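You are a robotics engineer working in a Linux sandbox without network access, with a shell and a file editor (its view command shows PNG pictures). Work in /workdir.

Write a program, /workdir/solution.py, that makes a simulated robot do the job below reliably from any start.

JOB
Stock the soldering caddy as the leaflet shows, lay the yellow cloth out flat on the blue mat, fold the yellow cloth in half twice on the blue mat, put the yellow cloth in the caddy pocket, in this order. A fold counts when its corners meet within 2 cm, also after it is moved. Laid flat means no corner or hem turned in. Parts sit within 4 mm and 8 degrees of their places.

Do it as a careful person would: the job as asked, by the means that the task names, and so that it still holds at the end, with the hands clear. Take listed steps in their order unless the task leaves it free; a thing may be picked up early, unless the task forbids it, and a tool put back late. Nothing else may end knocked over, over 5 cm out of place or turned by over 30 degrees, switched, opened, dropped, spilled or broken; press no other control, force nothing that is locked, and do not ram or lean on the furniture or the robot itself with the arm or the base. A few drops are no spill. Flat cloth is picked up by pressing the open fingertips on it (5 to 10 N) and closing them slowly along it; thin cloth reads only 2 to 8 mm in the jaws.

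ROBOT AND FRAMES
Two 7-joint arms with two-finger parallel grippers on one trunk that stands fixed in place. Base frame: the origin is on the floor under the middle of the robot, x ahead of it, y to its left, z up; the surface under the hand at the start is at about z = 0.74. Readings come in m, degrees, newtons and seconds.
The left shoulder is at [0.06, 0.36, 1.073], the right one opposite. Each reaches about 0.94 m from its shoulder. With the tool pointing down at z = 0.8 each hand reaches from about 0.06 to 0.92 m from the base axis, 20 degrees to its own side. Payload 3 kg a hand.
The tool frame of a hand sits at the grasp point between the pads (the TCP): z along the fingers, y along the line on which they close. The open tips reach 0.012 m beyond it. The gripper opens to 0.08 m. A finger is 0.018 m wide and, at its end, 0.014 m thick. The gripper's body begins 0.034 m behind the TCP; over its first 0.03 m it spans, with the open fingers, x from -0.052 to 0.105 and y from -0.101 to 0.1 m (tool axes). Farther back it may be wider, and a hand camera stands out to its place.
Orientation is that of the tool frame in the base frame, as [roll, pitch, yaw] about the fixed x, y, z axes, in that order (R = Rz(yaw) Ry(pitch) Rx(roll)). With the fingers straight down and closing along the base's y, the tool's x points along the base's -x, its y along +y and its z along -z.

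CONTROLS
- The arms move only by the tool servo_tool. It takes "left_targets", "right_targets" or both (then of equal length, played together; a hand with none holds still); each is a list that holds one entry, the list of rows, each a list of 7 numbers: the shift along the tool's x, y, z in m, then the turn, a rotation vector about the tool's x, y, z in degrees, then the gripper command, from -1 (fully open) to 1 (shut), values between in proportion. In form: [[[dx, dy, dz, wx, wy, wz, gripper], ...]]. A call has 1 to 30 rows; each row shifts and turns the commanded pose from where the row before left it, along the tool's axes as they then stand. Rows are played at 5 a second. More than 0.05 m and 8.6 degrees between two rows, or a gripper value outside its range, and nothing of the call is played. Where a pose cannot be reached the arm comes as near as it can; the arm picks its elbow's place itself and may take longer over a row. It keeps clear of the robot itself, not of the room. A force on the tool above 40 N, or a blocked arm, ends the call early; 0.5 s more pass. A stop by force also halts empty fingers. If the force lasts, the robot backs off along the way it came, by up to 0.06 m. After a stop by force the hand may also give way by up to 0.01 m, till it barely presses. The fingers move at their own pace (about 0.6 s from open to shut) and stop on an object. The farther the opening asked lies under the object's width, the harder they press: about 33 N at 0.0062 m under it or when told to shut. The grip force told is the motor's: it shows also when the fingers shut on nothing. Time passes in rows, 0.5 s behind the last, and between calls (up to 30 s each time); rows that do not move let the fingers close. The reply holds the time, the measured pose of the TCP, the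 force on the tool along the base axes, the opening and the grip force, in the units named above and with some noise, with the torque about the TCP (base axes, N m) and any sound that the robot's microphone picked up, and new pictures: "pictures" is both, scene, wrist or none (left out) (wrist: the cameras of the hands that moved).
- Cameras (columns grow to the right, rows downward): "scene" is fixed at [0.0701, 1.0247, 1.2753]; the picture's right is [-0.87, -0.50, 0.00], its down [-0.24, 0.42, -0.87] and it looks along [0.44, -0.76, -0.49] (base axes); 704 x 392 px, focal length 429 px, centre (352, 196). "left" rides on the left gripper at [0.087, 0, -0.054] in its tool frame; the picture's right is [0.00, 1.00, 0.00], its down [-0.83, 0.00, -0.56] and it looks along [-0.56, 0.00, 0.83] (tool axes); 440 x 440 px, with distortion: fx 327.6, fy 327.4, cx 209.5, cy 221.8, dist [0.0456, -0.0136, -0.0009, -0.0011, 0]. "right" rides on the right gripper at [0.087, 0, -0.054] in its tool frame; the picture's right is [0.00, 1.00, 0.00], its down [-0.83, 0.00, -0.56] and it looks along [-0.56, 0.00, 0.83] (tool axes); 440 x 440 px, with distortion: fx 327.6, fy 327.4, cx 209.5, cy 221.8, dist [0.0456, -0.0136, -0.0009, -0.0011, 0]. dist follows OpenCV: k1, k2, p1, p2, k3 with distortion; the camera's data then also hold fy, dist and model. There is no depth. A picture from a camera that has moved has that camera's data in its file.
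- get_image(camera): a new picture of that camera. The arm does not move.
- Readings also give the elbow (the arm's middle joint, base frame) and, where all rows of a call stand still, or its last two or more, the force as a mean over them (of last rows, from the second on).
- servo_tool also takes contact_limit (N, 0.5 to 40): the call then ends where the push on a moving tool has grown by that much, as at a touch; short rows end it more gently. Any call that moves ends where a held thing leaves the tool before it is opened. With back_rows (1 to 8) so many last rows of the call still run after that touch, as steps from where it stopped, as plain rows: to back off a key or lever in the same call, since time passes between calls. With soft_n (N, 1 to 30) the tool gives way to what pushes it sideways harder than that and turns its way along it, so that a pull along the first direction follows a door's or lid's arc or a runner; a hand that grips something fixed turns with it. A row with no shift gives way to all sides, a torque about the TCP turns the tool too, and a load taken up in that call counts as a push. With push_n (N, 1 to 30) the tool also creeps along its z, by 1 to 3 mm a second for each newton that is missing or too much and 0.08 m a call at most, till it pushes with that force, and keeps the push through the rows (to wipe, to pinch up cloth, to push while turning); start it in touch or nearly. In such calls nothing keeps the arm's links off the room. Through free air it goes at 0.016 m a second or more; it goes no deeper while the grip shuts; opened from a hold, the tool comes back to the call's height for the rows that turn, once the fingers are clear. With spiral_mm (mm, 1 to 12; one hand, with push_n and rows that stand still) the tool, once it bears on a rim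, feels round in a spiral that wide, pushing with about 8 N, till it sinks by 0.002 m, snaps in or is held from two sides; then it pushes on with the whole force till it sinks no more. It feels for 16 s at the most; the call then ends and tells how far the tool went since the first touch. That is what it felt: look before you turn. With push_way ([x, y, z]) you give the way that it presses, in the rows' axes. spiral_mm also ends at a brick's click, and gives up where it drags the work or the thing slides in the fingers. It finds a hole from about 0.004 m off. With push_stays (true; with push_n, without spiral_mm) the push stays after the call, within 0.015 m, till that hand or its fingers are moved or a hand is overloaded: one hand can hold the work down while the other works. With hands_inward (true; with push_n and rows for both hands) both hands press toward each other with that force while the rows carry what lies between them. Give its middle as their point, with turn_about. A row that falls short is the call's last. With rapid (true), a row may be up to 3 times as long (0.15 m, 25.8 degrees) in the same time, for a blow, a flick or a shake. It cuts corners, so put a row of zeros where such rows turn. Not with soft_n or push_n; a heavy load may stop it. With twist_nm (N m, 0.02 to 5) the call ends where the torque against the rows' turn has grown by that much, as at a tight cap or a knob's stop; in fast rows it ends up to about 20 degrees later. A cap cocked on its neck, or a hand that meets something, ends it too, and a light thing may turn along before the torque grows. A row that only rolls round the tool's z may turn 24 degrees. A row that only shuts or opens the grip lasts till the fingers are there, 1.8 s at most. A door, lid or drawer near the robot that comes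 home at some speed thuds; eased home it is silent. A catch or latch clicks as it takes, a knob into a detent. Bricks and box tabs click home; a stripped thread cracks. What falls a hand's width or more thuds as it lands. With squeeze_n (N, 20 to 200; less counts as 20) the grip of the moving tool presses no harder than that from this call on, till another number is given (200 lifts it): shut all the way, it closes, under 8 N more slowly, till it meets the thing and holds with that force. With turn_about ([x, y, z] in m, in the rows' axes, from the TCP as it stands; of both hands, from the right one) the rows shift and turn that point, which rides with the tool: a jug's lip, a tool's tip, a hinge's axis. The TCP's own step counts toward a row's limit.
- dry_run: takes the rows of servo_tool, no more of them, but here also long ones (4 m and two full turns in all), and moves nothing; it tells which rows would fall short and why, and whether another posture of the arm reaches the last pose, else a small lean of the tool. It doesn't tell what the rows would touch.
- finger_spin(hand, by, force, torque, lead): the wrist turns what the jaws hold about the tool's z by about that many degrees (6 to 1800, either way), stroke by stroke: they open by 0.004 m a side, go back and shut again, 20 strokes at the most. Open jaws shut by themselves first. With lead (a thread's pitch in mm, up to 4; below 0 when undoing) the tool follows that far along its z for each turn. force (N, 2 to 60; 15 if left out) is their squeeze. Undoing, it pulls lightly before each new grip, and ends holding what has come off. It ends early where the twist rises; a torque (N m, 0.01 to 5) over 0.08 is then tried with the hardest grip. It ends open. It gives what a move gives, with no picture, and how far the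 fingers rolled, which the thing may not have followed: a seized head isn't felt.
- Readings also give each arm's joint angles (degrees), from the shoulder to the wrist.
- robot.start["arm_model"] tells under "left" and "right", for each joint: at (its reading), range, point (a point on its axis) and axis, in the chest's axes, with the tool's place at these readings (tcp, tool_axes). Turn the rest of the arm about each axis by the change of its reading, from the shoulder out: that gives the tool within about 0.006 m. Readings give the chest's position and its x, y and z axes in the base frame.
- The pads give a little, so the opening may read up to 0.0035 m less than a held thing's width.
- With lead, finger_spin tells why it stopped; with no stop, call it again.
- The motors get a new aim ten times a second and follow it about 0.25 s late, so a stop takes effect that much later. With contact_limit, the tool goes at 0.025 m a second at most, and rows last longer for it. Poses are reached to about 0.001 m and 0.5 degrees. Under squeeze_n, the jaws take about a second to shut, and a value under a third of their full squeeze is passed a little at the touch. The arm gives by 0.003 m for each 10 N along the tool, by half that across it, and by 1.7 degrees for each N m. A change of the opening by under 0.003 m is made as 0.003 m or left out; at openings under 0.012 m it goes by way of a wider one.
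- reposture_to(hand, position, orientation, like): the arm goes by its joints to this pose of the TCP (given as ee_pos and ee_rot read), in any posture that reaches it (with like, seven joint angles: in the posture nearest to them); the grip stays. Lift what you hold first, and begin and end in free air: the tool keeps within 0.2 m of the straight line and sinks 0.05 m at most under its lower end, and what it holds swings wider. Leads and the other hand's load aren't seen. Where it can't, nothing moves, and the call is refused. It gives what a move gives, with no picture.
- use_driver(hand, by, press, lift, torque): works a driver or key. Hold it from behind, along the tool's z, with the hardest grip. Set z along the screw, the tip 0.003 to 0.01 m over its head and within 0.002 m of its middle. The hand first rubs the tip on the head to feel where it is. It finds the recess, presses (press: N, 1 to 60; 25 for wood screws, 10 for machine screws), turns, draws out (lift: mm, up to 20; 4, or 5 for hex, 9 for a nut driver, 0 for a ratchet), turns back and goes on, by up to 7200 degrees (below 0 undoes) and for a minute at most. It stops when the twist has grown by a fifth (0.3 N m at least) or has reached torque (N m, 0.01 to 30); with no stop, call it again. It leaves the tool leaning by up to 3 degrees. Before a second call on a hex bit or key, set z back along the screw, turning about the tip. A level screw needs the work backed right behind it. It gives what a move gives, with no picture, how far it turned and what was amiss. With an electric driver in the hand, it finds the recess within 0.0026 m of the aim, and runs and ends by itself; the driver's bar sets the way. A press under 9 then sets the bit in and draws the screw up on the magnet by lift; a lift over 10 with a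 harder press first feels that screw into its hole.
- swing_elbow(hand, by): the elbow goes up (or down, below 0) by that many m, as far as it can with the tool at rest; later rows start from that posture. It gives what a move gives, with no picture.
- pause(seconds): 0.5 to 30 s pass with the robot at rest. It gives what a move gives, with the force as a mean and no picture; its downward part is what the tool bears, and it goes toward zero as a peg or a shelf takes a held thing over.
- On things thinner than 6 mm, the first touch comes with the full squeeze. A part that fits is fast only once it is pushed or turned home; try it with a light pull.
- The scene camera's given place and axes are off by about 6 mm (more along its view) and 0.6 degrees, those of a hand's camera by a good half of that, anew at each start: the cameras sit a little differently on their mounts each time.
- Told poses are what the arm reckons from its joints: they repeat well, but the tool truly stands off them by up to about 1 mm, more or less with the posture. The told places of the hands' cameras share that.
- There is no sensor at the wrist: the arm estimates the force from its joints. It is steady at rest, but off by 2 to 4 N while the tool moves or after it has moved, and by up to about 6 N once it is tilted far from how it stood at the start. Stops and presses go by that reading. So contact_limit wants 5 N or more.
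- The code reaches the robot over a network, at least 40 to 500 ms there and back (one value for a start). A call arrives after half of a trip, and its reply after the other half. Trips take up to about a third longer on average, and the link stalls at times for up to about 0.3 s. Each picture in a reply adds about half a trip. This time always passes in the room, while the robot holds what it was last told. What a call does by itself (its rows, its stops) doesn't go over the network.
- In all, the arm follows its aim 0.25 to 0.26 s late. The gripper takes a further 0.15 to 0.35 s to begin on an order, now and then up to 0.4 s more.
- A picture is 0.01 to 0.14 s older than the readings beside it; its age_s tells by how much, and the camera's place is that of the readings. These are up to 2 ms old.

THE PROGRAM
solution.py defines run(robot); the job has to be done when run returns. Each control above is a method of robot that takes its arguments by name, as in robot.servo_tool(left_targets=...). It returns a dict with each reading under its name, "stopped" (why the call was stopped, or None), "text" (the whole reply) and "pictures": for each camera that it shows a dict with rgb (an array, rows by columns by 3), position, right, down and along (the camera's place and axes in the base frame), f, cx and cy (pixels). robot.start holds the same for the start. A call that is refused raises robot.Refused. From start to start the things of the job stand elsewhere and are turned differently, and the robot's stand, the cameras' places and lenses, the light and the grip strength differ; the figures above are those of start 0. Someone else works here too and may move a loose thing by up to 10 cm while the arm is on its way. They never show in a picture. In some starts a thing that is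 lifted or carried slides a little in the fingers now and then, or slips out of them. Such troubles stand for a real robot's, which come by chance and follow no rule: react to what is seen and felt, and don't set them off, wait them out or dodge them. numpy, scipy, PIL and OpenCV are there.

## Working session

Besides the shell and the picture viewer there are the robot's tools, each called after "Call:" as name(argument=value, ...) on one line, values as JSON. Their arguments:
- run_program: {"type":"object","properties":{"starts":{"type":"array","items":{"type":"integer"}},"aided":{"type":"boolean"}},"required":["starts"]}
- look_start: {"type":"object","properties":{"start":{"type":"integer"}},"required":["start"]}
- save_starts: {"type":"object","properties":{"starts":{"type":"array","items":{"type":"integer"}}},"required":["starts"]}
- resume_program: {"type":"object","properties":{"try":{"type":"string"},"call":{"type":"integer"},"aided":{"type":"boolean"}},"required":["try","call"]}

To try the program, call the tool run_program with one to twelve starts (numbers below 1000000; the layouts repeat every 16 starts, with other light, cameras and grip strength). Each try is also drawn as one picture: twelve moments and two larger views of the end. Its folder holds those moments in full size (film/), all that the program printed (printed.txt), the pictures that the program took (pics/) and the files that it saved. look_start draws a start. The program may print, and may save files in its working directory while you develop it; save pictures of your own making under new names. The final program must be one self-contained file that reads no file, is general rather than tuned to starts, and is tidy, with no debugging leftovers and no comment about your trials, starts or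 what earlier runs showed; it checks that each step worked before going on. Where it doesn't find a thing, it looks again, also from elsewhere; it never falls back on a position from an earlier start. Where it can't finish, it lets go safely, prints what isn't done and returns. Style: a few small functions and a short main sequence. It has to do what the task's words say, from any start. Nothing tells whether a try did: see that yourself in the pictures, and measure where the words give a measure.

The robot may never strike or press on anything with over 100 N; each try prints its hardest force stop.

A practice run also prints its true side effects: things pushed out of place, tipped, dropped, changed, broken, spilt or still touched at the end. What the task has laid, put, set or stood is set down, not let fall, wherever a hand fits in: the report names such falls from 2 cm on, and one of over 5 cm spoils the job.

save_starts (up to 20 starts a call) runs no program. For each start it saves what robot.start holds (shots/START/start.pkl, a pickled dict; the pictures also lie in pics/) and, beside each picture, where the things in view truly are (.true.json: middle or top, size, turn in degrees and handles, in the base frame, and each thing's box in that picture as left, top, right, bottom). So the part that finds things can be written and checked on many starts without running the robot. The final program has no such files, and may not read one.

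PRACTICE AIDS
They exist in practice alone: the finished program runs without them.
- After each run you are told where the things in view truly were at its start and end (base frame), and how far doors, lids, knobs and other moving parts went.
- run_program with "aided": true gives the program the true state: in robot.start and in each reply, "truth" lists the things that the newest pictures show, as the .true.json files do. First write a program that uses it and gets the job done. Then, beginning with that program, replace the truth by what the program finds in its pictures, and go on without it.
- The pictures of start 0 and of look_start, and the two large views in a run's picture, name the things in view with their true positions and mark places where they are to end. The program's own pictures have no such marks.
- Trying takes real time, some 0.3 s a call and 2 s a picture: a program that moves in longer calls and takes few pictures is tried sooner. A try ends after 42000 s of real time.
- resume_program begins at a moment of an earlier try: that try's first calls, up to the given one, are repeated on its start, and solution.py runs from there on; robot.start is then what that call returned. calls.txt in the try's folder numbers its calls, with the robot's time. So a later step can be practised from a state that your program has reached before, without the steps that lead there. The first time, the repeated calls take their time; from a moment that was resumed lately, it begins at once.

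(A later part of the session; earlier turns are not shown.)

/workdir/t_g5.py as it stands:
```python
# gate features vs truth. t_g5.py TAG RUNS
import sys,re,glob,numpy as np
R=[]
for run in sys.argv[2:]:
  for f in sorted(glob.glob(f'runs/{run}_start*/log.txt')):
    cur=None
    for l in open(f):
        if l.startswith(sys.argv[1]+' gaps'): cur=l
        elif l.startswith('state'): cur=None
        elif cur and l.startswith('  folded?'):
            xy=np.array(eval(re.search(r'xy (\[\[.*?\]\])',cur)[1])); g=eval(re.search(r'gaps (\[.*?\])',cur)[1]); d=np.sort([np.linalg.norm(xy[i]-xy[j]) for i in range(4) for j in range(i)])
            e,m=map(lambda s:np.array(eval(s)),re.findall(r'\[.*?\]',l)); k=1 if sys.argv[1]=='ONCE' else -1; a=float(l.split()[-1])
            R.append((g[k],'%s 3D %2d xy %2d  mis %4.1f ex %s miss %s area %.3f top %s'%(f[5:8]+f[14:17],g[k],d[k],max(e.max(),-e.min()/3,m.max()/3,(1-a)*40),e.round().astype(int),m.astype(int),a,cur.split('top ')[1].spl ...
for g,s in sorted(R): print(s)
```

```bash
cd /workdir && wc -l src/*.py && cat src/f_cloth.py
```

```text
   309 src/a_core.py
   309 src/a_core_048.py
   116 src/b_view.py
    52 src/b_view_old.py
    31 src/c_bench.py
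    31 src/c_bench_old.py
   100 src/c_parts.py
    96 src/core0.py
    94 src/d_bench.py
   148 src/d_find.py
   148 src/d_find_047.py
   380 src/d_stock.py
   358 src/d_stock_047.py
   365 src/d_stock_048.py
   378 src/d_stock_051.py
   285 src/e_cloth.py
   152 src/e_shape.py
    77 src/e_shape_028.py
    93 src/e_shape_033.py
   120 src/e_shape_038.py
   127 src/e_shape_047.py
   152 src/e_shape_049.py
   152 src/e_shape_051.py
   700 src/f_cloth.py
   256 src/f_cloth_021.py
   317 src/f_cloth_024.py
   356 src/f_cloth_028.py
   368 src/f_cloth_033.py
   474 src/f_cloth_038.py
   528 src/f_cloth_039.py
   560 src/f_cloth_040.py
   592 src/f_cloth_043.py
   571 src/f_cloth_044.py
   588 src/f_cloth_047.py
   629 src/f_cloth_048.py
   661 src/f_cloth_049.py
   696 src/f_cloth_050.py
   708 src/f_cloth_051.py
   713 src/f_cloth_052.py
   699 src/f_cloth_053.py
    21 src/g_main.py
    34 src/view0.py
 13544 total
# ---------------------------------------------------------------- the cloth: taking it and laying it

BITE, GAP, INSET = 0.045, 0.008, 0.009
THICK, RIDGE = 0.002, 0.044
FOLDED_OFF, STOWED_OFF, OPEN_CORNER = 0.007, 0.01, 0.0165
EMPTY, TWOFOLD, PLAIN, FOURFOLD, JAMMED = 0.0009, 0.0018, 0.00205, 0.0029, 0.0075
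CURLED, LIPS = np.array([0.005, 0.007, 0.007, 0.007]), np.array([0.0068, 0.0128, 0.0128, 0.0113])
HURRY, TIME_UP = 3500, 7000


class Pinch:
    """A grip on the cloth's edge: one finger on the mat outside it, the other on the cloth."""

    def __init__(self, hand, point, normal, to_partner, layers=1, lean=None, bite=BITE):
        self.hand, self.point, self.normal, self.layers = hand, point, normal, layers
        self.wide, self.floor, self.clear = bite + GAP, 0.0, 0.004
        self.calm, self.least = -0.2, EMPTY
        self.inward = across(normal) * np.sign(across(normal) @ to_partner)
        self.yaw = heading(self.inward)
        if lean is None:
            lean = np.interp(norm(to_partner), [0.13, 0.22], [14 if hand == "left" else 22, 0])
        self.upright = leaned(tool(self.yaw), self.inward, lean)
        self.R = leaned(self.upright, -normal, 0.4 + 1.6 * layers)
        self.start, self.end = point - normal * (bite - GAP) / 2, point - normal * (bite - 0.006)

    def pose(self, xy, height, turned=0.0, trail=0.0):
        """The pose that has the shut fingertips at a height over the mat; trail swings them to the far side."""
        R = turn(UP, turned) @ turn(np.r_[self.inward * (1 if self.hand == "left" else -1), 0], trail) @ self.upright
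        R = in_reach(self.hand, above(xy, height + 0.012), R)[1]
        return above(xy, height + tip_depth(R, 0.002)), R

    def pressing(self, height, shut=0.0):
        """The pose that has the fingertips at a height over the cloth, open or shut by a share."""
        xy = self.start + (self.end - self.start) * shut
        R = in_reach(self.hand, above(xy, self.floor + height + 0.016), self.R)[1]
        return above(xy, self.floor + THICK * self.layers + height + tip_depth(R, self.wide * (1 - shut))), R

    def margin(self, terrain):
        """The least room that the reach, the mat's edge and the things on the bench leave to this grip."""
        p = above(self.start, self.floor + 0.004 + tip_depth(self.R, self.wide))
        wrist = abs(nearest(self.yaw - easy_yaw(self.hand, p), 0))
        reach = min(reach_left(self.hand, above(xy, 0.014), self.R) for xy in (self.start, self.end))
        on_mat = (self.point + self.normal * (GAP + 0.014) - terrain.bench.corner)[0] + 0.008
        room = min(terrain.room_for_hand((p + np.r_[self.end - self.start, 0] * s, self.R), self.wide * (1 - s)) for s in (0, 0.4, 0.8))
        return min(reach + 0.01, on_mat, (150 - wrist) / 1000, self.stretch() - self.calm, room - 0.005)

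    def stretch(self):
        """How far the arm is out beyond the folded postures in which a pressing hand chatters."""
        return norm(self.end - 0.21 * self.R[:2, 2] - SHOULDER[self.hand][:2]) - 0.47


class Ridge(Pinch):
    """A grip with both fingers on the cloth, which rises between them along the line to the other hand."""

    def __init__(self, hand, point, to_partner, layers, leans):
        super().__init__(hand, point, across(unit(to_partner)), to_partner, layers)
        self.start = self.end = point
        self.wide, self.calm, self.least = RIDGE, 0.02, TWOFOLD
        for lean in leans:
            self.R = self.upright = leaned(tool(self.yaw), to_partner, lean)
            if self.stretch() > 0.06:
                break


class HemRidge(Ridge):
    """The left hand's ridge at the hems of two layers: it lands flat on the upper one, and then tips onto the lower one."""

    def __init__(self, hem, to_partner):
        super().__init__("left", hem - to_partner * 0.001, to_partner, 2, [-1])
        self.upright, self.calm, self.least = leaned(self.R, to_partner, 23), 0.18, FOURFOLD


class Lip(Pinch):
    """A grip on both faces of a hem that stands up; the fingers pass over one that lies flat."""

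    def __init__(self, corners, index, side_hem):
        hand, corner = HANDS[index // 2], corners[index]
        inward = unit(corners[index ^ 1 if side_hem else 3 - index] - corner)
        normal = across(inward) * np.sign(across(inward) @ (corner - corners.mean(0)))
        super().__init__(hand, corner + inward * 0.013, normal, inward)
        self.start = self.end = self.point - normal * 0.014
        self.R = self.upright = tool(self.yaw + 180 * (abs(nearest(self.yaw - easy_yaw(hand, corner), 0)) > 135))
        self.wide = 0.04


class Spine(Pinch):
    """A grip on both faces of the folded cloth's spine, which stands up: the inner finger just over the cloth, the outer one lower."""

    def __init__(self, hand, point, normal, to_partner, lean, clear=0.002):
        super().__init__(hand, point, normal, to_partner, 4, lean, 0.027)
        self.clear, self.least = clear, FOURFOLD + (0.0003 if hand == "left" else -0.00015)
        self.R = leaned(self.upright, -normal, np.degrees((0.0065 + clear) / (self.wide + 0.014)))

    def pressing(self, height, shut=0.0):
        return super().pressing(height - (self.wide * (1 - shut) + 0.014) * abs(self.R[2, 1]), shut)


def edge_grips(left, right, outward, kind=Pinch, leans=(None, None), **options):
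    """Both hands' grips on the edge between two corners."""
    along = unit(left - right)
    left, right = left - along * INSET, right + along * INSET
    return [kind("left", left, outward, right - left, lean=leans[0], **options),
            kind("right", right, outward, left - right, lean=leans[1], **options)]


def sheet_grips(corners):
    """Both ends of the open cloth's middle line."""
    left, right = corners[:2].mean(0), corners[2:].mean(0)
    way = unit(right - left)
    return [Ridge("left", left + way * 0.018, way, 1, [0]), Ridge("right", right - way * 0.018, -way, 1, [0, 8, 15, 22])]


def strip_grips(hem, spine):
    """Both ends of the strip's middle line."""
    way = unit(spine - hem)
    return [HemRidge(hem, way), Ridge("right", spine - way * 0.012, -way, 2, [24])]


def stack_grips(corners, **options):
    """Both ends of the folded cloth's near edge."""
    return edge_grips(corners[0], corners[3], across(unit(corners[0] - corners[3])), Spine, (5, 24), **options)


def elbow_room(grips):
    return min(arms_apart(*((above(xy, 0.014), g.upright) for g, xy in zip(grips, places)))
               for places in ([g.start for g in grips], [g.end for g in grips]))


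def come_over(rig, grips):
    """Brings the open hands just over their grips, the left one from its own side."""
    if all(g.hand == "left" for g in grips):
        rig.travel("right", *RIGHT_REST)
    for g in grips[::-1]:
        p, R = g.pressing(0.12)
        aside = [0, 0.12, 0.03] if g.hand == "left" and len(grips) > 1 else 0
        if not rig.go({g.hand: [in_reach(g.hand, p + aside, g.R) + (g.wide,)]}):
            return False
    return rig.go({g.hand: [g.pressing(height) for height in (0.08, 0.065, 0.035, 0.02, 0.012, 0.008)] for g in grips})


def stroke(rig, grip, shift, tip):
    """Presses the left hand down, while it slides inward or tips about its fingertips."""
    (p, R), steps = rig.pose("left"), np.clip(np.arange(8) / 5, 0, 1)
    axes = [leaned(R, grip.inward, tip * s) for s in steps]
    track = [(p + (R - S)[:, 2] * 0.012 + np.r_[grip.inward * shift * s, 0], S, grip.wide) for s, S in zip(steps, axes)]
    rig.play({"left": track}, push_n=7, squeeze_n=200)


def hem_shown(rig, grip):
    """How far the cloth reaches out behind the middles of the left fingertips, beside each of them."""
    view, (p, R), behind = rig.view("left"), rig.pose("left"), np.arange(0.04, -0.02, -0.0005)
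    tips = [above(p + R @ [0, side * 0.016, 0.012], 0) for side in (1, -1)]
    on_cloth = [sample(yellow(view), view.pixels(tip - np.outer(behind, np.r_[grip.inward, 0]))) > 0.5 for tip in tips]
    log("  hem shown", np.array([max(behind[seen], default=-0.02) for seen in on_cloth]) * 1000, rig.now["t"])  #DEV
    return np.array([max(behind[seen], default=-0.02) for seen in on_cloth])


def land_on_hem(rig, grip):
    """Sets the left fingertips down with their middles on the hem."""
    for attempt in range(3):
        stroke(rig, grip, 0, 0)
        off = hem_shown(rig, grip).mean() + 0.0005
        if abs(off) < 0.0025 or attempt == 2:
            return
        grip.start = grip.end = grip.start - grip.inward * off
        rig.go({"left": [raised(rig.pose("left"), 0.015), grip.pressing(0.015), grip.pressing(0.008)]})


def bare_lower_hem(rig, grip):
    """Slides the top layer back till enough of the hem below it shows, and tips the fingers onto that; tells whether it showed."""
    slid, more = 0.0, 0.011
    land_on_hem(rig, grip)
    while more > 0.002 and slid < 0.021:
        stroke(rig, grip, more, 0)
        slid, more = slid + more, min(0.0125 - hem_shown(rig, grip).min(), 0.007)
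    stroke(rig, grip, *((-slid, 0) if more > 0.003 else (0, 23)))
    grip.start, grip.end, grip.R = rig.pose("left")[0][:2], rig.pose("left")[0][:2], rig.pose("left")[1]
    return more <= 0.003


def slide_back(rig, grip):
    """Holds the ridge lightly, and draws its outer layer back out to the hem of the inner one; goes in again if it has lost that."""
    (p, R), inward, light = raised(rig.pose("left"), 0.002), np.r_[grip.inward, 0], rig.width("left") + 0.003
    for start, end, opening in ((0, -0.0095, light), (-0.0095, -0.005, 0.009), (-0.005, 0, 0.009)):
        steps = [(start, opening)] * 4 + [(s, opening) for s in np.linspace(start, end, 5)] + [(end, opening)] + [(end, 0)] * 4
        rig.play({"left": [(p + inward * s, R, opening) for s, opening in steps]})
        say(rig, "slid back %.3f" % end)  #DEV
        if rig.width("left") > FOURFOLD:
            return


def gather(rig, grips):
    """Presses the open fingers on the cloth and shuts them slowly; an arm that would chatter presses by its own give."""
    hands, least = [g.hand for g in grips], 0.01 + THICK * grips[-1].layers
    push, give = {"push_n": 7}, 0
    if min(g.stretch() for g in grips) < 0.015:
        push, give = {}, 0.0018
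        for g in grips:
            rig.play({g.hand: [g.pressing(height) + (g.wide,) for height in np.arange(0.007, -0.004, -0.001)]}, contact_limit=6)
            log("  touched", g.hand, (rig.pose(g.hand)[0] - g.pressing(0)[0])[2], rig.now[g.hand + "_ft_force"])  #DEV
    for attempt in range(3):
        wide = min(grips[0].wide, max(rig.width(hand) for hand in hands))
        openings = np.r_[[wide] * 6, np.arange(wide - 0.0045, least + 0.001, -0.0045), [least] * 2]
        shifts = (wide - np.r_[wide, wide, openings[:-2]]) / 2
        stop = rig.play({g.hand: [(rig.pose(g.hand)[0] + np.r_[unit(g.end - g.start) * s, -give], rig.pose(g.hand)[1], opening)
                                  for s, opening in zip(shifts, openings)] for g in grips}, squeeze_n=200, **push)
        if not push: say(rig, "  gathered", hands)  #DEV
        if not stop or max(rig.width(hand) for hand in hands) < 0.02:
            break
    rig.play({hand: [(*raised(rig.pose(hand), 0.001), 0)] * 4 for hand in hands})
    if isinstance(grips[0], HemRidge): say(rig, "shut inside")  #DEV


def set_on(rig, grips):
    """Brings the hands to their grips; at a double hem the left one goes first, and bares the lower layer."""
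    if isinstance(grips[0], HemRidge):
        return come_over(rig, grips[:1]) and bare_lower_hem(rig, grips[0]) and come_over(rig, grips[1:])
    return come_over(rig, grips)


def pinch_up(rig, grips):
    """Takes the cloth by these grips; lets go again unless all hands hold all its layers."""
    hands = [g.hand for g in grips]
    if set_on(rig, grips):
        gather(rig, grips)
        for g in grips:
            if rig.width(g.hand) < g.least and rig.go({g.hand: [g.pressing(up) + (g.wide,) for up in (0.012, 0.02, 0.02, 0.012, 0.008)]}):
                log("  REGRIP", g.hand)  #DEV
                gather(rig, [g])
        if isinstance(grips[0], HemRidge) and rig.width("left") > FOURFOLD:
            slide_back(rig, grips[0])
        say(rig, "pinched %s %d stretch %s" % (type(grips[0]).__name__, grips[-1].layers, np.round([g.stretch() for g in grips], 2)), hands)  #DEV
        if all(rig.width(g.hand) > g.least for g in grips):
            return True
    log("  PINCH FAILED")  #DEV
    back_off(rig, hands)
    return False


def take_by_faces(rig, grips):
    """Shuts the fingers just over the cloth, on an edge that stands up; gives the grips that hold it."""
    if not come_over(rig, grips):
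        return []
    shares = np.r_[0, np.linspace(0, 1, 8), 1, 1, 1]
    rig.play({g.hand: [g.pressing(g.clear, late) + (g.wide * (1 - s),) for s, late in zip(shares, np.r_[0, shares])] for g in grips})
    say(rig, "lip grip %d" % grips[0].layers, [g.hand for g in grips])  #DEV
    return [g for g in grips if rig.width(g.hand) > g.least]


def back_off(rig, hands):
    rig.play({hand: [(*raised(rig.pose(hand), up), 0.04) for up in (0.003, 0.004, 0.005, 0.02, 0.05, 0.09)] for hand in hands})


class Carry:
    """The hands that hold the cloth; they move as one, given by their middle and the heading along the held edge."""

    def __init__(self, rig, grips):
        self.rig, self.grips, self.hands = rig, grips, [g.hand for g in grips]
        places = [rig.pose(g.hand)[0][:2] if rig else g.end for g in grips]
        self.start, self.half = np.mean(places, 0), norm(places[0] - places[-1]) / 2
        self.line = nearest(heading(places[0] - places[-1] if self.half else across(grips[0].normal)), 80)

    def poses(self, middle, height, line, trail=0):
        return [g.pose(middle + toward(line) * self.half * side, height, line - self.line, trail) for g, side in zip(self.grips, (1, -1))]

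    def move(self, stages, speed, **options):
        stop = self.rig.move(dict(zip(self.hands, zip(*(self.poses(*stage) for stage in stages)))), speed, **options)
< truncated lines 311-472 >
...ef sweep(rig, terrain, shape, tried):
    """Draws the cloth out by its best tip."""
    grips = []
    for i, grip in tip_grips(shape, shape.is_folded()):
        worth = shape.corner(i)[1] + 8 * norm(shape[i] - shape.middle) - sum(norm(shape[i] - p) < 0.06 for p in tried)
        worth += 0.2 * (grip.hand == "right") - abs(nearest(grip.yaw - easy_yaw(grip.hand, above(shape[i], 0)), 0)) / 1000
        grips.append((worth + 30 * min(grip.margin(terrain), 0) - 2 * (grip.margin(terrain) < 0) + 6 * min(grip.stretch(), 0), grip))
    grip = max(grips, key=lambda pair: pair[0])[1]
    log("  sweep", grip.hand, grip.point, shape.is_folded())  #DEV
    return tried[-2:] + [draw_out(rig, terrain.bench, shape, grip)]


def fetch_back(rig, terrain, shape):
    """Draws cloth that lies on the caddy or its board back onto the mat."""
    spots = [shape.middle + (point - shape.middle) * s for point in shape.ring[::20] for s in (0.2, 0.5, 0.7)]
    grips = [Ridge("right", spot, toward(yaw), 4, [0]) for spot in spots for yaw in (0, 45, 90)]
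    for grip in grips:
        grip.floor = terrain.heights[terrain.cell(grip.point)] - MAT
    log("  fetch back")  #DEV
    return [draw_out(rig, terrain.bench, shape, max(grips, key=lambda grip: grip.margin(terrain)))]


def beside(shape, tip, side):
    """The place on the outline next to a tip at which to grip it, and the outward normal there."""
    point, normal = shape.line(tip + 2 * side, tip + 14 * side)
    return point + across(normal) * side * (INSET - 0.016), normal


def spread_choices(shape):
    """Pairs of places on the outline to lift the cloth by, each with its worth; the first is at a corner, at best both are."""
    looks = {i: shape.corner(i)[1] for i in shape.tips}
    for i, s, k in itertools.product(shape.tips, (-1, 1), range(60, 200)):
        j = i + k * s
        length, other = norm(shape[j] - shape[i]), looks.get(j % len(shape.ring))
        if other is not None and -0.06 < length - SIDE < 0.015:
            doubt = 40 * shape.waviness(i, j) + 30 * abs(k * STEP - SIDE) + 200 * max(length - 0.29, 0)
            odds = np.exp(0.6 * (looks[i] + other) + 1.5 * shape.area / SIDE ** 2 - 0.2 - doubt)
            yield 3.5 * odds / (1 + odds) - 0.3, beside(shape, i, s), beside(shape, j, -s)
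        elif k % 4 == 0 and 0.14 < length < 0.28 and shape.waviness(j - 14, j + 14) < 0.008:
            worth = 1.5 * looks[i] - 2 * abs(length - 0.22) - 10 * shape.waviness(j - 14, j + 14)
            yield worth - 5 * shape.waviness(i, j), beside(shape, i, s), shape.line(j - 9, j + 9)


def plan_spread(terrain, shape, tried, least):
    """The best two grips that the hands can take, and the hand that has the corner; open cloth lies flatter if taken by a far edge."""
    plans, far = [], np.interp(shape.area / SIDE ** 2, [0.8, 0.88], [0.3, 2])
    for (worth, *places), hands in itertools.product(spread_choices(shape), (HANDS, HANDS[::-1])):
        apart = places[0][0] - places[1][0]
        grips = sorted((Pinch(h, *place, apart * s) for h, place, s in zip(hands, places, (-1, 1))), key=lambda g: g.hand)
        line = nearest(heading(grips[0].end - grips[1].end), 80)
        if -5 < line < 182:
            worth -= abs(line - 90) / 400 + sum(0.25 * (norm(g.point - p) < 0.05) for g in grips for p in tried)
            worth += 0.15 * (hands[0] == "left") + far * all(g.normal @ toward(line - 90) > 0 for g in grips)
            plans.append((worth + 4 * sum(min(g.stretch(), 0) for g in grips), grips, hands[0]))
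    for worth, grips, lead in sorted(plans, key=lambda plan: -plan[0]):
        if worth > least and min(g.margin(terrain) for g in grips) > -0.003 and elbow_room(grips) > 0.068:
            log("  plan", worth, lead, np.array([g.point for g in grips]), elbow_room(grips))  #DEV
            return grips, lead


def spread(rig, shape, places, tried, grips, lead):
    """Lifts the cloth with both hands till it hangs free, and lays it down from far to near."""
    if not pinch_up(rig, grips):
        return tried + [g.point for g in grips] * 2
    carry, (middle, u), length = Carry(rig, grips), places[0], SIDE - BITE
    carry.lift(shape.middle, middle + u * 0.1, length + 0.04, heading(u) + 90)
    carry.tighten(middle + u * 0.1, length + 0.04, heading(u) + 90, 0.07)
    rest = max(SIDE / 2 - INSET - carry.half - 0.015, 0)
    middle, u = places[bool(rest > 0 and lead == "left")]
    end, line = middle - u * (length - SIDE / 2) + across(u) * (rest if lead == "left" else -rest), heading(u) + 90
    length += min(rest, 0.025)
    carry.move([(end + u * (length - 0.03), length + 0.035, line)] * 3, 0.18)
    carry.lay(end + u * length, -u, length, line)
    carry.move([(end, 0.005, line)], 0.1)
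    log("  laid flipped", carry.is_flipped(-u, line), "rest", rest, lead)  #DEV
    carry.let_go(-u, carry.is_flipped(-u, line))
    return [rig.pose(hand)[0][:2] for hand in HANDS]


# Stages of bending a hem over and back: how far the hands have gone, how high they are, and how far their tips trail.
BENDING_OVER = (0.005, 0.025, 0), (0.05, 0.055, 8), (0.1, 0.055, 18), (0.135, 0.03, 20), (0.165, 0.015, 18), (0.19, 0.009, 8), (0.2, 0.009, -5)
BENDING_BACK = (0.185, 0.025, 0), (0.12, 0.065, 0), (0.05, 0.055, 0), (0.005, 0.025, 0), (-0.004, 0.017, 0)


def bend_over(rig, terrain, grips):
    """Bends the held hem over the cloth as sharply as the room allows, keeps it so for a while, and lays it back."""
    carry, u = Carry(rig, grips), -grips[0].normal
    way = u if len(grips) > 1 else 0.7 * u + 0.4 * grips[0].inward
    side = np.sign(across(grips[0].inward) @ u) * (1 if grips[0].hand == "right" else -1)

    def stage(ahead, height, trail):
        return carry.start + way * ahead, height, carry.line, trail * side

    bends = [stage(0.2, 0.009, trail) for trail in (-24, -18, -12, -5)]
    bend = next((b for b in bends if min(terrain.room_for_hand(pose, 0.002) for pose in carry.poses(*b)) > 0.002), bends[-1])
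    log("  BEND", abs(bend[3]), 5, grips[0].sideways)  #DEV
    carry.move([stage(*step) for step in BENDING_OVER] + [bend] * 25 + [stage(*step) for step in BENDING_BACK], 0.12)
    carry.let_go(np.zeros(2), False, 0.04)


def uncurl(rig, terrain, grips):
    """Takes the ends of a hem by their faces and bends them the other way; gives the grips that found a plain hem standing up."""
    grips = [g for g in grips if terrain.room_for_hand(g.pressing(g.clear), g.wide) > 0.002]
    if all(g.hand == "right" for g in grips):
        park(rig, terrain.bench, "left")
    held = [g for g in take_by_faces(rig, grips) if rig.width(g.hand) < PLAIN] if grips else []
    for g in set(grips) - set(held):
        back_off(rig, [g.hand])
        park(rig, terrain.bench, g.hand)
    if held:
        bend_over(rig, terrain, held)
    return held


def outline_lack(shape, u):
    """By how much (m) the outline misses that of flat cloth."""
    return max(shape.flaw() - 0.0125, *(shape.shortfalls(shape.corners(u)) - [0.0125, 0.023, 0.0125, 0.023]))


def flatten_corners(rig, terrain, shape, u):
    """Uncurls the corners that stand up, by the side hem where the other one gives no hold; gives the shape, and whether it lies flat."""
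    shape, misses = look_at_cloth(rig, terrain.bench, shape.middle), np.zeros(4, int)
    for look in range(4):
        corners = shape.corners(u)
        heights = corner_heights(rig, terrain.bench, shape, corners)
        curled = (heights > (LIPS if look else CURLED) + leeway(rig)) & (shape.missing(corners) < 0.022) & (misses < 2)
        log("  gate", shape.flaw(), shape.shortfalls(corners), heights, look, misses)  #DEV
        if look == 3 or not curled.any():
            break
        groups = [[i for i in ends if curled[i] and not misses[i]] for ends in ([1, 2], [0, 3])]
        for group in filter(None, groups + [[i] for i in range(4) if curled[i] and misses[i]]):
            grips = [Lip(corners, i, misses[i]) for i in group]
            for g, i in zip(grips, group): g.sideways = misses[i]  #DEV
            if misses[group[0]]: log("  SIDEWAYS", group)  #DEV
            held = uncurl(rig, terrain, grips)
            misses[group] += [g not in held for g in grips]
        shape = look_at_cloth(rig, terrain.bench, shape.middle)
        if outline_lack(shape, u) > leeway(rig) + 0.002:
            log("  hopeless", shape.flaw(), shape.shortfalls(shape.corners(u)))  #DEV
            break
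    return shape, max(outline_lack(shape, u), *(heights - LIPS)) < leeway(rig)


def lay_flat(rig, terrain, places):
    """Works the cloth open step by step; gives its corners once it lies flat where it can be folded."""
    tried, areas, u = [], [], places[0][1]
    while rig.now["t"] < TIME_UP:
        shape = look_at_cloth(rig, terrain.bench)
        if shape.flaw() < 0.036:
            shape, flat = flatten_corners(rig, terrain, shape, u)
            log("  FLAT", flat, min(grip_margins(terrain, sheet_grips(shape.corners(u)))), rig.now["t"])  #DEV
            if flat and min(grip_margins(terrain, sheet_grips(shape.corners(u)))) > -0.004:
                return shape.corners(u)
        areas.append(shape.area / SIDE ** 2)
        stuck = len(areas) > 2 and max(areas[-2:]) < min(areas[-3] + 0.03, 0.8)
        plan = areas[-1] > 0.3 and len(areas) < 10 and not shape.is_folded() and plan_spread(terrain, shape, tried, 1.1 if stuck else -0.1)
        if plan:
            tried = spread(rig, shape, places, tried, *plan)
        elif shape.middle[1] > terrain.bench.corner[1] + 0.02:
            tried, areas = fetch_back(rig, terrain, look_at_cloth(rig, terrain.bench, terrain.bench.pocket, 0.02)), []
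        else:
            tried, areas = sweep(rig, terrain, shape, tried), []
    raise Unfinished("the time ran out before the cloth was folded neatly")


# ---------------------------------------------------------------- the cloth: folding it

# Stages of laying the cloth down: how far the hands are ahead of the hems' place, how high, and how far their tips trail.
FIRST_FOLD = (-0.053, 0.1375, 0), (-0.01, 0.1175, 0), (0.1005, 0.03, 0), (0.1275, 0.008, 0)
SECOND_FOLD = (-0.075, 0.1375, 0), (-0.035, 0.1175, 10), (0.07, 0.055, 26), (0.126, 0.036, 28), (0.124, 0.022, 15), (0.12, 0.012, 0)
STOWING = (-0.068, 0.157, 0), (-0.02, 0.145, 10), (0.04, 0.1, 24), (0.09, 0.07, 28), (0.128, 0.052, 28), (0.126, 0.038, 15), (0.123, 0.026, 0)


def drape(rig, grips, hem, way, stages):
    """Lifts the cloth by a ridge till its halves hang together, and drags them along a way as it lays them down."""
    carry, line = Carry(rig, grips), nearest(heading(way) + 90, 80, 180)
    start, height = hem + way * (stages[0][0] - 0.003), stages[0][1] + 0.008
    carry.lift(carry.start, start, height, line)
    carry.tighten(start, height, line, 0.06 * carry.half)
    gaps("hanging")  #DEV
    stages = [(hem + way * ahead, height, line, trail) for ahead, height, trail in stages]
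    carry.move(stages[:3], 0.12)
    gaps("comb")  #DEV
    carry.move(stages[3:], 0.08, pictures=PICS)
    gaps("draped")  #DEV
    carry.let_go(way, False, 0.045)


def fold_once(rig, corners, place):
    """Folds the flat cloth into a strip; tells whether the hands got hold of it."""
    grips, (middle, u) = sheet_grips(corners), place
    aimed(grips)  #DEV
    if not pinch_up(rig, grips):
        return False
    drape(rig, grips, middle + across(u) * SIDE / 4, -across(u), FIRST_FOLD)
    return True


def fold_again(rig, bench, strip, place):
    """Folds the strip into a square if its layers match; tells whether the hands got hold of both."""
    for attempt in range(2):
        shape = look_at_cloth(rig, bench, strip[0], 0.003)
        gaps("ONCE")  #DEV
        if shape.mismatch(strip[1], SIDE, SIDE / 2) > FOLDED_OFF + leeway(rig):
            return False
        corners, (middle, u) = shape.corners(strip[1]), place
        way = -across(unit(corners[1] - corners[0]))
        inside = corners[:2].mean(0) + way * SIDE / 4
        grips = strip_grips(shape.edge(inside, -way), shape.edge(inside, way))
        if pinch_up(rig, grips):
            drape(rig, grips, middle + u * SIDE / 4, -u, SECOND_FOLD)
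            return True
    return False


def take_stack(rig, corners, **options):
    """Takes the folded cloth by the faces of its spine; gives the grips if both hands hold it."""
    grips = stack_grips(corners, **options)
    if len(take_by_faces(rig, grips)) == 2 and max(rig.width(hand) for hand in HANDS) < JAMMED:
        return grips
    back_off(rig, HANDS)


def lay_in_pocket(rig, bench, grips, middle):
    """Lifts the folded cloth and draws it into the pocket over the far rim, which combs its layers back."""
    carry, hem = Carry(rig, grips), bench.pocket + [0.07, -0.004]
    carry.lift(middle, hem - [STOWING[0][0], 0], 0.19, 90)
    gaps("carried")  #DEV
    carry.move([(hem - [ahead, 0], height, 90, trail) for ahead, height, trail in STOWING], 0.1, pictures=PICS)
    gaps("down")  #DEV
    carry.let_go(toward(180), False, 0.028)


def into_pocket(rig, bench, place):
    """Puts the cloth into the pocket if it is folded neatly; tells whether it lies there as neatly."""
    for attempt in range(3):
        shape = look_at_cloth(rig, bench, place[0], 0.005)
        gaps("TWICE")  #DEV
        if shape.mismatch(place[1], SIDE / 2, SIDE / 2) > FOLDED_OFF + leeway(rig):
            return False
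        corners = shape.corners(place[1])
        if corner_heights(rig, bench, shape, corners, ["right"])[1] > OPEN_CORNER + leeway(rig):
            return False
        grips = take_stack(rig, corners, clear=0.002 - 0.002 * attempt)
        if grips:
            gaps("stack")  #DEV
            lay_in_pocket(rig, bench, grips, shape.middle)
            shape = look_at_cloth(rig, bench, bench.pocket, HOLE_FLOOR - MAT + 0.005)
            gaps("POCKET")  #DEV
            log("  inside", abs(shape.ring - bench.pocket).max())  #DEV
            inside = abs(shape.ring - bench.pocket).max() < 0.108
            return inside and shape.mismatch(toward(0), SIDE / 2, SIDE / 2) < STOWED_OFF + leeway(rig)
    return False


def stow_cloth(rig, bench):
    """Lays the cloth flat, folds it twice and puts it into the pocket; begins anew where the layers don't match."""
    look_at_cloth(rig, bench)
    terrain = Terrain(bench, bench.solids(), 10)
    rig.keep_off = terrain.keep_off
    flat = best_place(terrain, range(0, 31, 5), flat_margins)
    aslant = best_place(terrain, range(10, 31, 10), aslant_margins)
    strip = best_place(terrain, range(35, 66, 5), functools.partial(strip_margins, flat=flat))
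    stack = best_place(terrain, range(0, 41, 10), stack_margins, 0.27)
    while True:
        try:
            corners = lay_flat(rig, terrain, (flat, aslant))
            if fold_once(rig, corners, strip) and fold_again(rig, bench, strip, stack) and into_pocket(rig, bench, stack):
                return
        except Snagged:
            log("  SNAGGED", rig.now["t"])  #DEV
            clear_hands(rig)
```

```bash
cd /workdir && for s in 842 846 847 836; do echo == $s; grep -n "STOP" runs/054_start$s/log.txt | grep -v "contact_limit\|touch" | cut -c1-260 | tail -8; done; python3 t_bend.py 054 | tail -30; python3 t_g5.py TWICE 054 | tail -20; python3 t_g5.py POCKET 054 | tail -14
```

```text
== 842
116:  STOP 559.6 stopped in row 11 (right hand): the force on the tool passed its limit at 53 N (the readin
118:  STOP 563.5 stopped in row 11 (right hand): the force on the tool passed its limit at 95 N (the readin
121:  STOP 573.9 stopped in row 10 (left hand): the force on the tool changed by as much as was asked; the 
139:  STOP 695.2 stopped in row 10 (right hand): the force on the tool changed by as much as was asked; the
150:  STOP 757.2 stopped in row 8 (right hand): the held thing left the tool; the commanded pose is now the
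206:  STOP 1101.6 stopped in row 14 (right hand): the held thing left the tool; the commanded pose is now th
208:  STOP 1110.2 stopped in row 6 (right hand): the force on the tool changed by as much as was asked; the 
235:  STOP 1237.5 stopped in row 14 (right hand): the held thing left the tool; the commanded pose is now th
== 846
106:  STOP 495.3 stopped in row 15 (right hand): the force on the tool passed its limit at 68 N (the readin
116:  STOP 545.2 stopped in row 6 (left hand): the force on the tool changed by as much as was asked; the c
142:  STOP 694.0 stopped in row 7 (left hand): the force on the tool changed by as much as was asked; the c
171:  STOP 850.0 stopped in row 18 (left hand): the force on the tool changed by as much as was asked; the 
177:  STOP 881.5 stopped in row 16 (left hand): the held thing left the tool; the commanded pose is now the
179:  STOP 891.1 stopped in row 17 (left hand): the force on the tool changed by as much as was asked; the 
228:  STOP 1166.4 stopped in row 6 (right hand): the force on the tool changed by as much as was asked; the 
243:  STOP 1227.1 stopped in row 5 (left hand): the force on the tool changed by as much as was asked; the c
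== 847
157:  STOP 692.9 stopped in row 6 (right hand): the force on the tool changed by as much as was asked; the 
165:  STOP 738.2 stopped in row 7 (left hand): the force on the tool changed by as much as was asked; the c
173:  STOP 783.9 stopped in row 6 (left hand): the force on the tool changed by as much as was asked; the c
180:  STOP 825.8 stopped in row 16 (left hand): the held thing left the tool; the commanded pose is now the
182:  STOP 834.4 stopped in row 13 (right hand): the force on the tool changed by as much as was asked; the
190:  STOP 878.6 stopped in row 6 (left hand): the force on the tool changed by as much as was asked; the c
203:  STOP 945.8 stopped in row 16 (right hand): the force on the tool passed its limit at 55 N (the readin
211:  STOP 1000.5 stopped in row 10 (right hand): the force on the tool changed by as much as was asked; the
== 836
177:  STOP 827.8 stopped in row 6 (right hand): the force on the tool changed by as much as was asked; the 
200:  STOP 932.1 stopped in row 5 (right hand): the force on the tool changed by as much as was asked; the 
210:  STOP 984.6 stopped in row 22 (right hand): the force on the tool changed by as much as was asked; the
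231:  STOP 1075.4 stopped in row 16 (left hand): the held thing left the tool; the commanded pose is now the
233:  STOP 1083.4 stopped in row 7 (right hand): the force on the tool changed by as much as was asked; the 
259:  STOP 1211.9 stopped in row 15 (left hand): the held thing left the tool; the commanded pose is now the
274:  STOP 1251.9 stopped in row 16 (left hand): the held thing left the tool; the commanded pose is now the
276:  STOP 1260.4 stopped in row 11 (right hand): the force on the tool changed by as much as was asked; the
107
none
  z -30-2 n9: z 1.1 -> [1. 1. 1.] 1.2 miss 9.9 -> 8.8 w [21. 22. 23.]
  z 2-8 n9: z 5.7 -> [3. 4. 6.] 5.6 miss 4.3 -> 4.9 w [21. 23. 42.]
  z 8-13 n11: z 11.5 -> [10. 10. 11.] 10.0 miss 6.5 -> 6.9 w [ 0. 21. 24.]
  z 13-50 n10: z 17.2 -> [14. 16. 20.] 16.0 miss 4.2 -> 4.2 w [21. 24. 30.]
t0 h0
t0 h4
t+ h0
t+ h4
054839 3D 13 xy 11  mis  4.7 ex [4 3 5 0] miss [4 4 6 9] area 1.022 top 25
054837 3D 14 xy 13  mis  4.2 ex [4 2 4 0] miss [4 4 2 7] area 1.018 top 23
054843 3D 14 xy 13  mis  4.8 ex [4 2 5 0] miss [ 7  4  1 12] area 1.022 top 22
054842 3D 15 xy 13  mis  4.0 ex [3 2 4 0] miss [6 3 2 6] area 1.015 top 21
054843 3D 16 xy 11  mis  4.7 ex [5 1 4 1] miss [4 5 2 3] area 1.026 top 18
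054847 3D 17 xy 15  mis  4.3 ex [ 4  1  3 -1] miss [5 4 3 5] area 1.014 top 27
054835 3D 19 xy 14  mis  6.3 ex [ 6  0  5 -1] miss [4 3 3 4] area 1.018 top 24
054847 3D 19 xy 17  mis  2.8 ex [ 2 -1  3  2] miss [7 5 1 5] area 1.006 top 17
054833 3D 20 xy 15  mis  5.0 ex [ 3  3  5 -1] miss [5 5 2 6] area 1.024 top 19
054837 3D 21 xy 21  mis  5.5 ex [5 6 4 2] miss [ 6  1  5 11] area 1.037 top 22
054844 3D 22 xy 18  mis  3.8 ex [2 1 4 3] miss [5 2 3 7] area 1.017 top 20
054844 3D 22 xy 18  mis  4.4 ex [3 0 4 2] miss [4 2 2 7] area 1.021 top 20
054844 3D 23 xy 19  mis  5.3 ex [3 1 5 2] miss [5 2 2 7] area 1.026 top 23
054844 3D 26 xy 21  mis  9.7 ex [ 5 -2 10  1] miss [6 3 2 8] area 1.025 top 26
054846 3D 33 xy 33  mis 12.0 ex [ 2  9 12 10] miss [ 5  5 11 12] area 1.068 top 29
054837 3D 11 xy 10  mis  6.2 ex [6 5 6 4] miss [5 5 2 5] area 1.063 top 31
054839 3D 11 xy  7  mis  7.5 ex [6 6 8 3] miss [5 4 5 4] area 1.063 top 31
054842 3D 12 xy  9  mis  8.8 ex [8 9 9 5] miss [6 4 3 5] area 1.098 top 28
054847 3D 12 xy 10  mis  6.8 ex [7 2 6 4] miss [7 4 2 6] area 1.047 top 30
054843 3D 13 xy  6  mis  6.7 ex [6 5 7 3] miss [3 2 3 4] area 1.058 top 29
054843 3D 15 xy 10  mis  7.3 ex [6 7 5 4] miss [7 5 3 4] area 1.064 top 30
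054833 3D 22 xy 11  mis  7.1 ex [5 7 6 4] miss [4 5 2 7] area 1.063 top 35
054837 3D 22 xy 22  mis 15.6 ex [ 7 16  8  8] miss [ 5  2 12 12] area 1.112 top 37
054844 3D 22 xy 17  mis  5.6 ex [6 4 5 4] miss [6 1 2 3] area 1.053 top 33
054835 3D 26 xy 22  mis  5.6 ex [6 4 6 3] miss [5 3 1 4] area 1.054 top 33
```

```bash
cd /workdir && sed -n 305,475p src/f_cloth.py
```

```text
        for hand, (s, up, opening) in itertools.product(self.hands, steps):
            p, R = self.rig.pose(hand)
            q, S = in_reach(hand, p + np.r_[way * s, up], R)
            tracks[hand].append((q + UP * (tip_depth(S, opening) - tip_depth(R, 0.002)), S, opening))
        self.rig.play(tracks, pictures=PICS)


# ---------------------------------------------------------------- the cloth: where to lay it

def room_on_mat(terrain, corners):
    x, y = (corners - terrain.bench.corner).T
    hems = np.linspace(corners, np.roll(corners, 1, 0), 12).reshape(-1, 2)
    room = terrain.room(np.c_[hems, [MAT + 0.003] * len(hems)])
    return min(x.min() - 0.005, y.min() + 0.405, room.min() - 0.012 - np.mean(room < 0))


def carry_margins(terrain, grips, line, stages):
    """The room for both hands at these stages (middle, height, how far they may lean to reach) of laying the cloth."""
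    carry = Carry(None, grips)
    for middle, height, lean in stages:
        for g, side in zip(grips, (1, -1)):
            yield lean + reach_left(g.hand, above(middle + toward(line) * carry.half * side, height), turn(UP, line - carry.line) @ g.upright)
        poses = carry.poses(middle, height, line)
        yield 2 * (arms_apart(*poses) - 0.04)
        yield from (2 * terrain.room_for_hand(pose, 0.03) for pose in poses)


def grip_margins(terrain, grips):
    yield from (g.stretch() - g.calm for g in grips)
    yield 2 * (elbow_room(grips) - 0.04)
    yield from (g.margin(terrain) for g in grips)


def spread_margins(terrain, middle, u):
    grips = edge_grips(*corners_of(middle, u, SIDE, SIDE)[1:3], u)
    yield from carry_margins(terrain, grips, heading(u) + 90, [(middle - u * 0.11, 0.01, 0.06), (middle + u * 0.17, 0.27, 0.12)])


def flat_margins(terrain, middle, u):
    """The room for laying the open cloth, for taking its far edge and for taking its middle line."""
    corners = corners_of(middle, u, SIDE, SIDE)
    yield room_on_mat(terrain, corners)
    yield from grip_margins(terrain, sheet_grips(corners))
    yield from grip_margins(terrain, edge_grips(*corners[1:3], u))
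    yield from spread_margins(terrain, middle, u)


def aslant_margins(terrain, middle, u):
    """The room for laying cloth that is held by its left corner only, and for taking its left hem then."""
    corners = corners_of(middle + across(u) * 0.04, u, SIDE, SIDE - 0.08)
    grips = edge_grips(corners[1], corners[0], across(u))
    yield room_on_mat(terrain, corners) + 0.01
    yield from (elbow_room(grips) - 0.095, (grips[1].stretch() + 0.18) / 3)
    yield from grip_margins(terrain, grips)
    yield from spread_margins(terrain, middle, u)


def strip_margins(terrain, middle, u, flat):
    """The room for bringing the cloth from its flat place to a strip along u with its spine on the right, and for taking that up."""
    hem, spine = (middle + across(u) * side * SIDE / 4 for side in (1, -1))
    yield room_on_mat(terrain, corners_of(middle, u, SIDE, SIDE / 2))
    yield 0.075 - heading(u) / 1000
    yield from grip_margins(terrain, strip_grips(hem, spine))
    stages = [(hem + (spine - hem) * s, height, 0.05) for s, height in ((0, 0.11), (0.35, 0.07), (0.7, 0.03), (0.86, 0.008), (1, 0.008))]
    yield from carry_margins(terrain, sheet_grips(corners_of(*flat, SIDE, SIDE)), heading(u), stages)


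def stack_margins(terrain, middle, u):
    """The room for laying the cloth folded twice, from far to near, and for taking it up again."""
    corners = corners_of(middle, u, SIDE / 2, SIDE / 2)
    yield room_on_mat(terrain, corners)
    yield from grip_margins(terrain, stack_grips(corners))
    grips = strip_grips(corners[:2].mean(0) - across(u) * 0.013, corners[2:].mean(0))
    yield from carry_margins(terrain, grips, heading(u) + 90, [(middle + u * 0.16, 0.14, 0.08), (middle - u * 0.06, 0.012, 0.03)])


def best_place(terrain, headings, margins, ahead=0.21):
    """The middle and the direction that leave the most room."""
    best, most = None, -1.0
    for step in (0.02, 0.005):
        centre, angles = (best[0], heading(best[1]) + np.array([-3, 0, 3])) if best else (terrain.bench.corner + [ahead, -0.18], headings)
        for x, y, angle in itertools.product(*[range(-2, 3) if best else sorted(range(-4, 5), key=abs)] * 2, angles):
            place, least = (centre + step * np.array([x, y]), toward(angle)), 1.0
            for margin in margins(terrain, *place):
                least = min(least, margin)
                if least <= most:
                    break
            else:
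                best, most = place, least
    log("  place", best[0] - terrain.bench.corner, heading(best[1]), np.round(list(margins(terrain, *best)), 3))  #DEV
    return best


# ---------------------------------------------------------------- the cloth: laying it flat

def leeway(rig):
    """What the checks of the cloth let pass beyond their limits; it grows as the time runs out."""
    return 0.018 * np.interp(rig.now["t"], [HURRY, TIME_UP], [0, 1]) ** 2


def tip_grips(shape, top_only):
    """One-hand grips at the outline's tips, by the edge or on the top layer, each with its tip."""
    for i, hand, side in itertools.product(shape.tips or [0], HANDS, (1, -1)):
        out = shape.line(i - 15, i + 15)[1]
        if top_only:
            yield i, Ridge(hand, shape[i] - out * 0.045, out * side, 2, [0])
        else:
            yield i, Pinch(hand, shape[i] - out * 0.004, out, across(out) * side)


def draw_out(rig, bench, shape, grip):
    """Lifts the cloth with one hand and draws it out on the mat, so that a corner of it trails; tells where the hand was."""
    hand, row = grip.hand, min(0.29, 0.58 - bench.corner[0])
    end, way = (bench.corner + [row, -0.37], toward(-87)) if hand == "right" else (bench.corner + [row - 0.14, -0.07], toward(125))
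    if not pinch_up(rig, [grip]):
        return grip.point
    R = tool(nearest(grip.yaw + heading(way) - heading(grip.normal), easy_yaw(hand, above(end, 0)), 180))
    back = max(s for s in np.arange(0.1, 0.34, 0.02) if s < 0.11 or reach_left(hand, above(end - way * s, 0.36)) > -0.1)
    rig.go({hand: [(above(grip.end, 0.08), None), in_reach(hand, above(shape.middle, 0.3), grip.R), in_reach(hand, above(end - way * back, 0.38), R)]})
    rig.move({hand: [in_reach(hand, above(end - way * back * s, z), R) for s, z in ((0.85, 0.31), (0.55, 0.19), (0.1, 0.045), (0, 0.03))]})
    Carry(rig, [grip]).let_go(way, R[:2, 1] @ way * (grip.upright[:2, 1] @ grip.normal) < 0, 0.03)
    return end + way * BITE / 2


def sweep(rig, terrain, shape, tried):
    """Draws the cloth out by its best tip."""
    grips = []
    for i, grip in tip_grips(shape, shape.is_folded()):
        worth = shape.corner(i)[1] + 8 * norm(shape[i] - shape.middle) - sum(norm(shape[i] - p) < 0.06 for p in tried)
        worth += 0.2 * (grip.hand == "right") - abs(nearest(grip.yaw - easy_yaw(grip.hand, above(shape[i], 0)), 0)) / 1000
        grips.append((worth + 30 * min(grip.margin(terrain), 0) - 2 * (grip.margin(terrain) < 0) + 6 * min(grip.stretch(), 0), grip))
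    grip = max(grips, key=lambda pair: pair[0])[1]
    log("  sweep", grip.hand, grip.point, shape.is_folded())  #DEV
    return tried[-2:] + [draw_out(rig, terrain.bench, shape, grip)]


def fetch_back(rig, terrain, shape):
    """Draws cloth that lies on the caddy or its board back onto the mat."""
    spots = [shape.middle + (point - shape.middle) * s for point in shape.ring[::20] for s in (0.2, 0.5, 0.7)]
    grips = [Ridge("right", spot, toward(yaw), 4, [0]) for spot in spots for yaw in (0, 45, 90)]
    for grip in grips:
        grip.floor = terrain.heights[terrain.cell(grip.point)] - MAT
    log("  fetch back")  #DEV
    return [draw_out(rig, terrain.bench, shape, max(grips, key=lambda grip: grip.margin(terrain)))]


def beside(shape, tip, side):
    """The place on the outline next to a tip at which to grip it, and the outward normal there."""
    point, normal = shape.line(tip + 2 * side, tip + 14 * side)
    return point + across(normal) * side * (INSET - 0.016), normal


def spread_choices(shape):
    """Pairs of places on the outline to lift the cloth by, each with its worth; the first is at a corner, at best both are."""
    looks = {i: shape.corner(i)[1] for i in shape.tips}
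    for i, s, k in itertools.product(shape.tips, (-1, 1), range(60, 200)):
        j = i + k * s
        length, other = norm(shape[j] - shape[i]), looks.get(j % len(shape.ring))
        if other is not None and -0.06 < length - SIDE < 0.015:
            doubt = 40 * shape.waviness(i, j) + 30 * abs(k * STEP - SIDE) + 200 * max(length - 0.29, 0)
            odds = np.exp(0.6 * (looks[i] + other) + 1.5 * shape.area / SIDE ** 2 - 0.2 - doubt)
            yield 3.5 * odds / (1 + odds) - 0.3, beside(shape, i, s), beside(shape, j, -s)
        elif k % 4 == 0 and 0.14 < length < 0.28 and shape.waviness(j - 14, j + 14) < 0.008:
            worth = 1.5 * looks[i] - 2 * abs(length - 0.22) - 10 * shape.waviness(j - 14, j + 14)
            yield worth - 5 * shape.waviness(i, j), beside(shape, i, s), shape.line(j - 9, j + 9)


def plan_spread(terrain, shape, tried, least):
    """The best two grips that the hands can take, and the hand that has the corner; open cloth lies flatter if taken by a far edge."""
    plans, far = [], np.interp(shape.area / SIDE ** 2, [0.8, 0.88], [0.3, 2])
    for (worth, *places), hands in itertools.product(spread_choices(shape), (HANDS, HANDS[::-1])):
```

```bash
cd /workdir && sed -n 105,124p runs/054_start842/log.txt | cut -c1-700; echo; sed -n 100,108p runs/054_start846/log.txt | cut -c1-700; echo; sed -n 198,205p runs/054_start847/log.txt | cut -c1-700
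```

```text
  plan 0.2423 left [[0.5437, -0.2364], [0.6202, -0.4355]] 0.0709
  STOP 506.7 stopped in row 16 (left hand): the held thing left the tool; the commanded pose is now the
pinched Pinch 1 stretch [0.28 0.07] t 508.3 real 1257 | l [0.5133, -0.2466, 0.7539] F [0.6, 2.0, -1.2] w 0.0035 | r [0.5885, -0.443, 0.7555] F [1.5, -1.9, 1.3] w 0.0035
  STOP 517.2 stopped in row 17 (left hand): the force on the tool changed by as much as was asked; the 
tightened 0.210 to 0.250 t 517.2 real 1295 | l [0.5981, -0.1863, 1.0418] F [-0.4, -2.7, 1.2] w 0.0032 | r [0.6299, -0.4402, 1.0416] F [1.5, 0.7, -0.6] w 0.0032
  laid flipped True rest 0 left
state [[0.388, -0.216, 0.742], [0.628, -0.352, 0.747], [0.441, -0.577, 0.741], [0.447, -0.46, 0.779]] open 0.66 top 0.794 
  flat? 0.643 [0.2185, 0.2895] [0.025, 0.002, 0.006, 0.036] 0.0684
  plan -0.0091 left [[0.3839, -0.2289], [0.3714, -0.4129]] 0.1001
  touched left -0.0017 [1.2, 2.7, 2.8]
  touched right -0.0019 [0.0, -1.2, 3.9]
  STOP 559.6 stopped in row 11 (right hand): the force on the tool passed its limit at 53 N (the readin
  gathered t 559.6 real 1403 | l [0.403, -0.228, 0.7538] F [1.1, 2.7, 0.1] w 0.0265 | r [0.3918, -0.414, 0.755] F [2.7, -1.7, 2.1] w 0.0289
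  STOP 563.5 stopped in row 11 (right hand): the force on the tool passed its limit at 95 N (the readin
  gathered t 563.5 real 1422 | l [0.4081, -0.2279, 0.7536] F [-2.7, 4.0, 6.8] w 0.0105 | r [0.3959, -0.4145, 0.7553] F [2.3, -0.7, 0.8] w 0.0108
pinched Pinch 1 stretch [ 0.2  -0.12] t 565.7 real 1432 | l [0.4084, -0.2277, 0.7544] F [1.2, 0.5, -0.9] w 0.0032 | r [0.3962, -0.4148, 0.7551] F [0.9, -1.4, 1.4] w 0.0032
  STOP 573.9 stopped in row 10 (left hand): the force on the tool changed by as much as was asked; the 
tightened 0.187 to 0.203 t 573.9 real 1469 | l [0.6013, -0.2089, 1.0441] F [0.2, -3.3, -2.5] w 0.0032 | r [0.6278, -0.4158, 1.0426] F [0.4, -0.1, 0.1] w 0.0027
  laid flipped False rest 0.0222 left
state [[0.39, -0.328, 0.754], [0.658, -0.266, 0.748], [0.705, -0.444, 0.741], [0.607, -0.475, 0.762]] open 0.62 top 0.77 

  SHORT 469.9 {'left': [0.001, -0.002, 0.002, 0.209, 0.237, 0.1]}
state [[0.59, -0.091, 0.741], [0.728, -0.325, 0.75], [0.475, -0.443, 0.757], [0.494, -0.171, 0.742]] open 0.8 top 0.765 
  flat? 0.791 [0.28, 0.2843] [0.047, 0.01, 0.001, 0.006] 0.0683
  plan 1.3413 left [[0.4279, -0.1614], [0.4674, -0.4342]] 0.1412
  touched left -0.0021 [-0.4, 0.5, 3.3]
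  touched right -0.0019 [-1.0, 0.1, 2.0]
  STOP 495.3 stopped in row 15 (right hand): the force on the tool passed its limit at 68 N (the readin
  gathered t 495.3 real 1351 | l [0.4554, -0.1523, 0.753] F [-1.9, 1.8, 3.0] w 0.0108 | r [0.4931, -0.42, 0.7547] F [0.3, -0.1, 3.6] w 0.0105
pinched Pinch 1 stretch [ 0.18 -0.03] t 496.7 real 1356 | l [0.4551, -0.1523, 0.7535] F [0.0, 0.1, -0.2] w 0.0038 | r [0.4933, -0.4202, 0.7546] F [1.0, -0.9, 1.8] w 0.0022

pinched Pinch 1 stretch [0.11] t 913.8 real 2331 | r [0.6377, -0.3772, 0.7535] F [-1.0, -0.8, 9.6] w 0.003
state [[0.625, -0.212, 0.741], [0.504, -0.156, 0.741], [0.507, -0.265, 0.757], [0.541, -0.464, 0.741]] open 0.56 top 0.781 
  flat? 0.556 [0.2073, 0.2788] [0.034, 0.007, 0.014, 0.059] 0.072
  plan 0.9811 left [[0.4122, -0.2385], [0.5381, -0.4748]] 0.0872
  SHORT 937.3 {'left': [0.002, 0.0, 0.002, -0.161, 0.151, 0.191]}
  STOP 945.8 stopped in row 16 (right hand): the force on the tool passed its limit at 55 N (the readin
pinched Pinch 1 stretch [0.23 0.04] t 947.2 real 2394 | l [0.4426, -0.2277, 0.7554] F [-0.3, -0.8, -1.7] w 0.003 | r [0.5594, -0.4462, 0.7548] F [2.7, -0.5, -1.5] w 0.0027
tightened 0.248 to 0.282 t 954.3 real 2425 | l [0.5951, -0.118, 1.0419] F [-0.1, -0.7, -0.7] w 0.003 | r [0.6437, -0.3961, 1.0419] F [1.0, 1.2, -2.2] w 0.0027
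```

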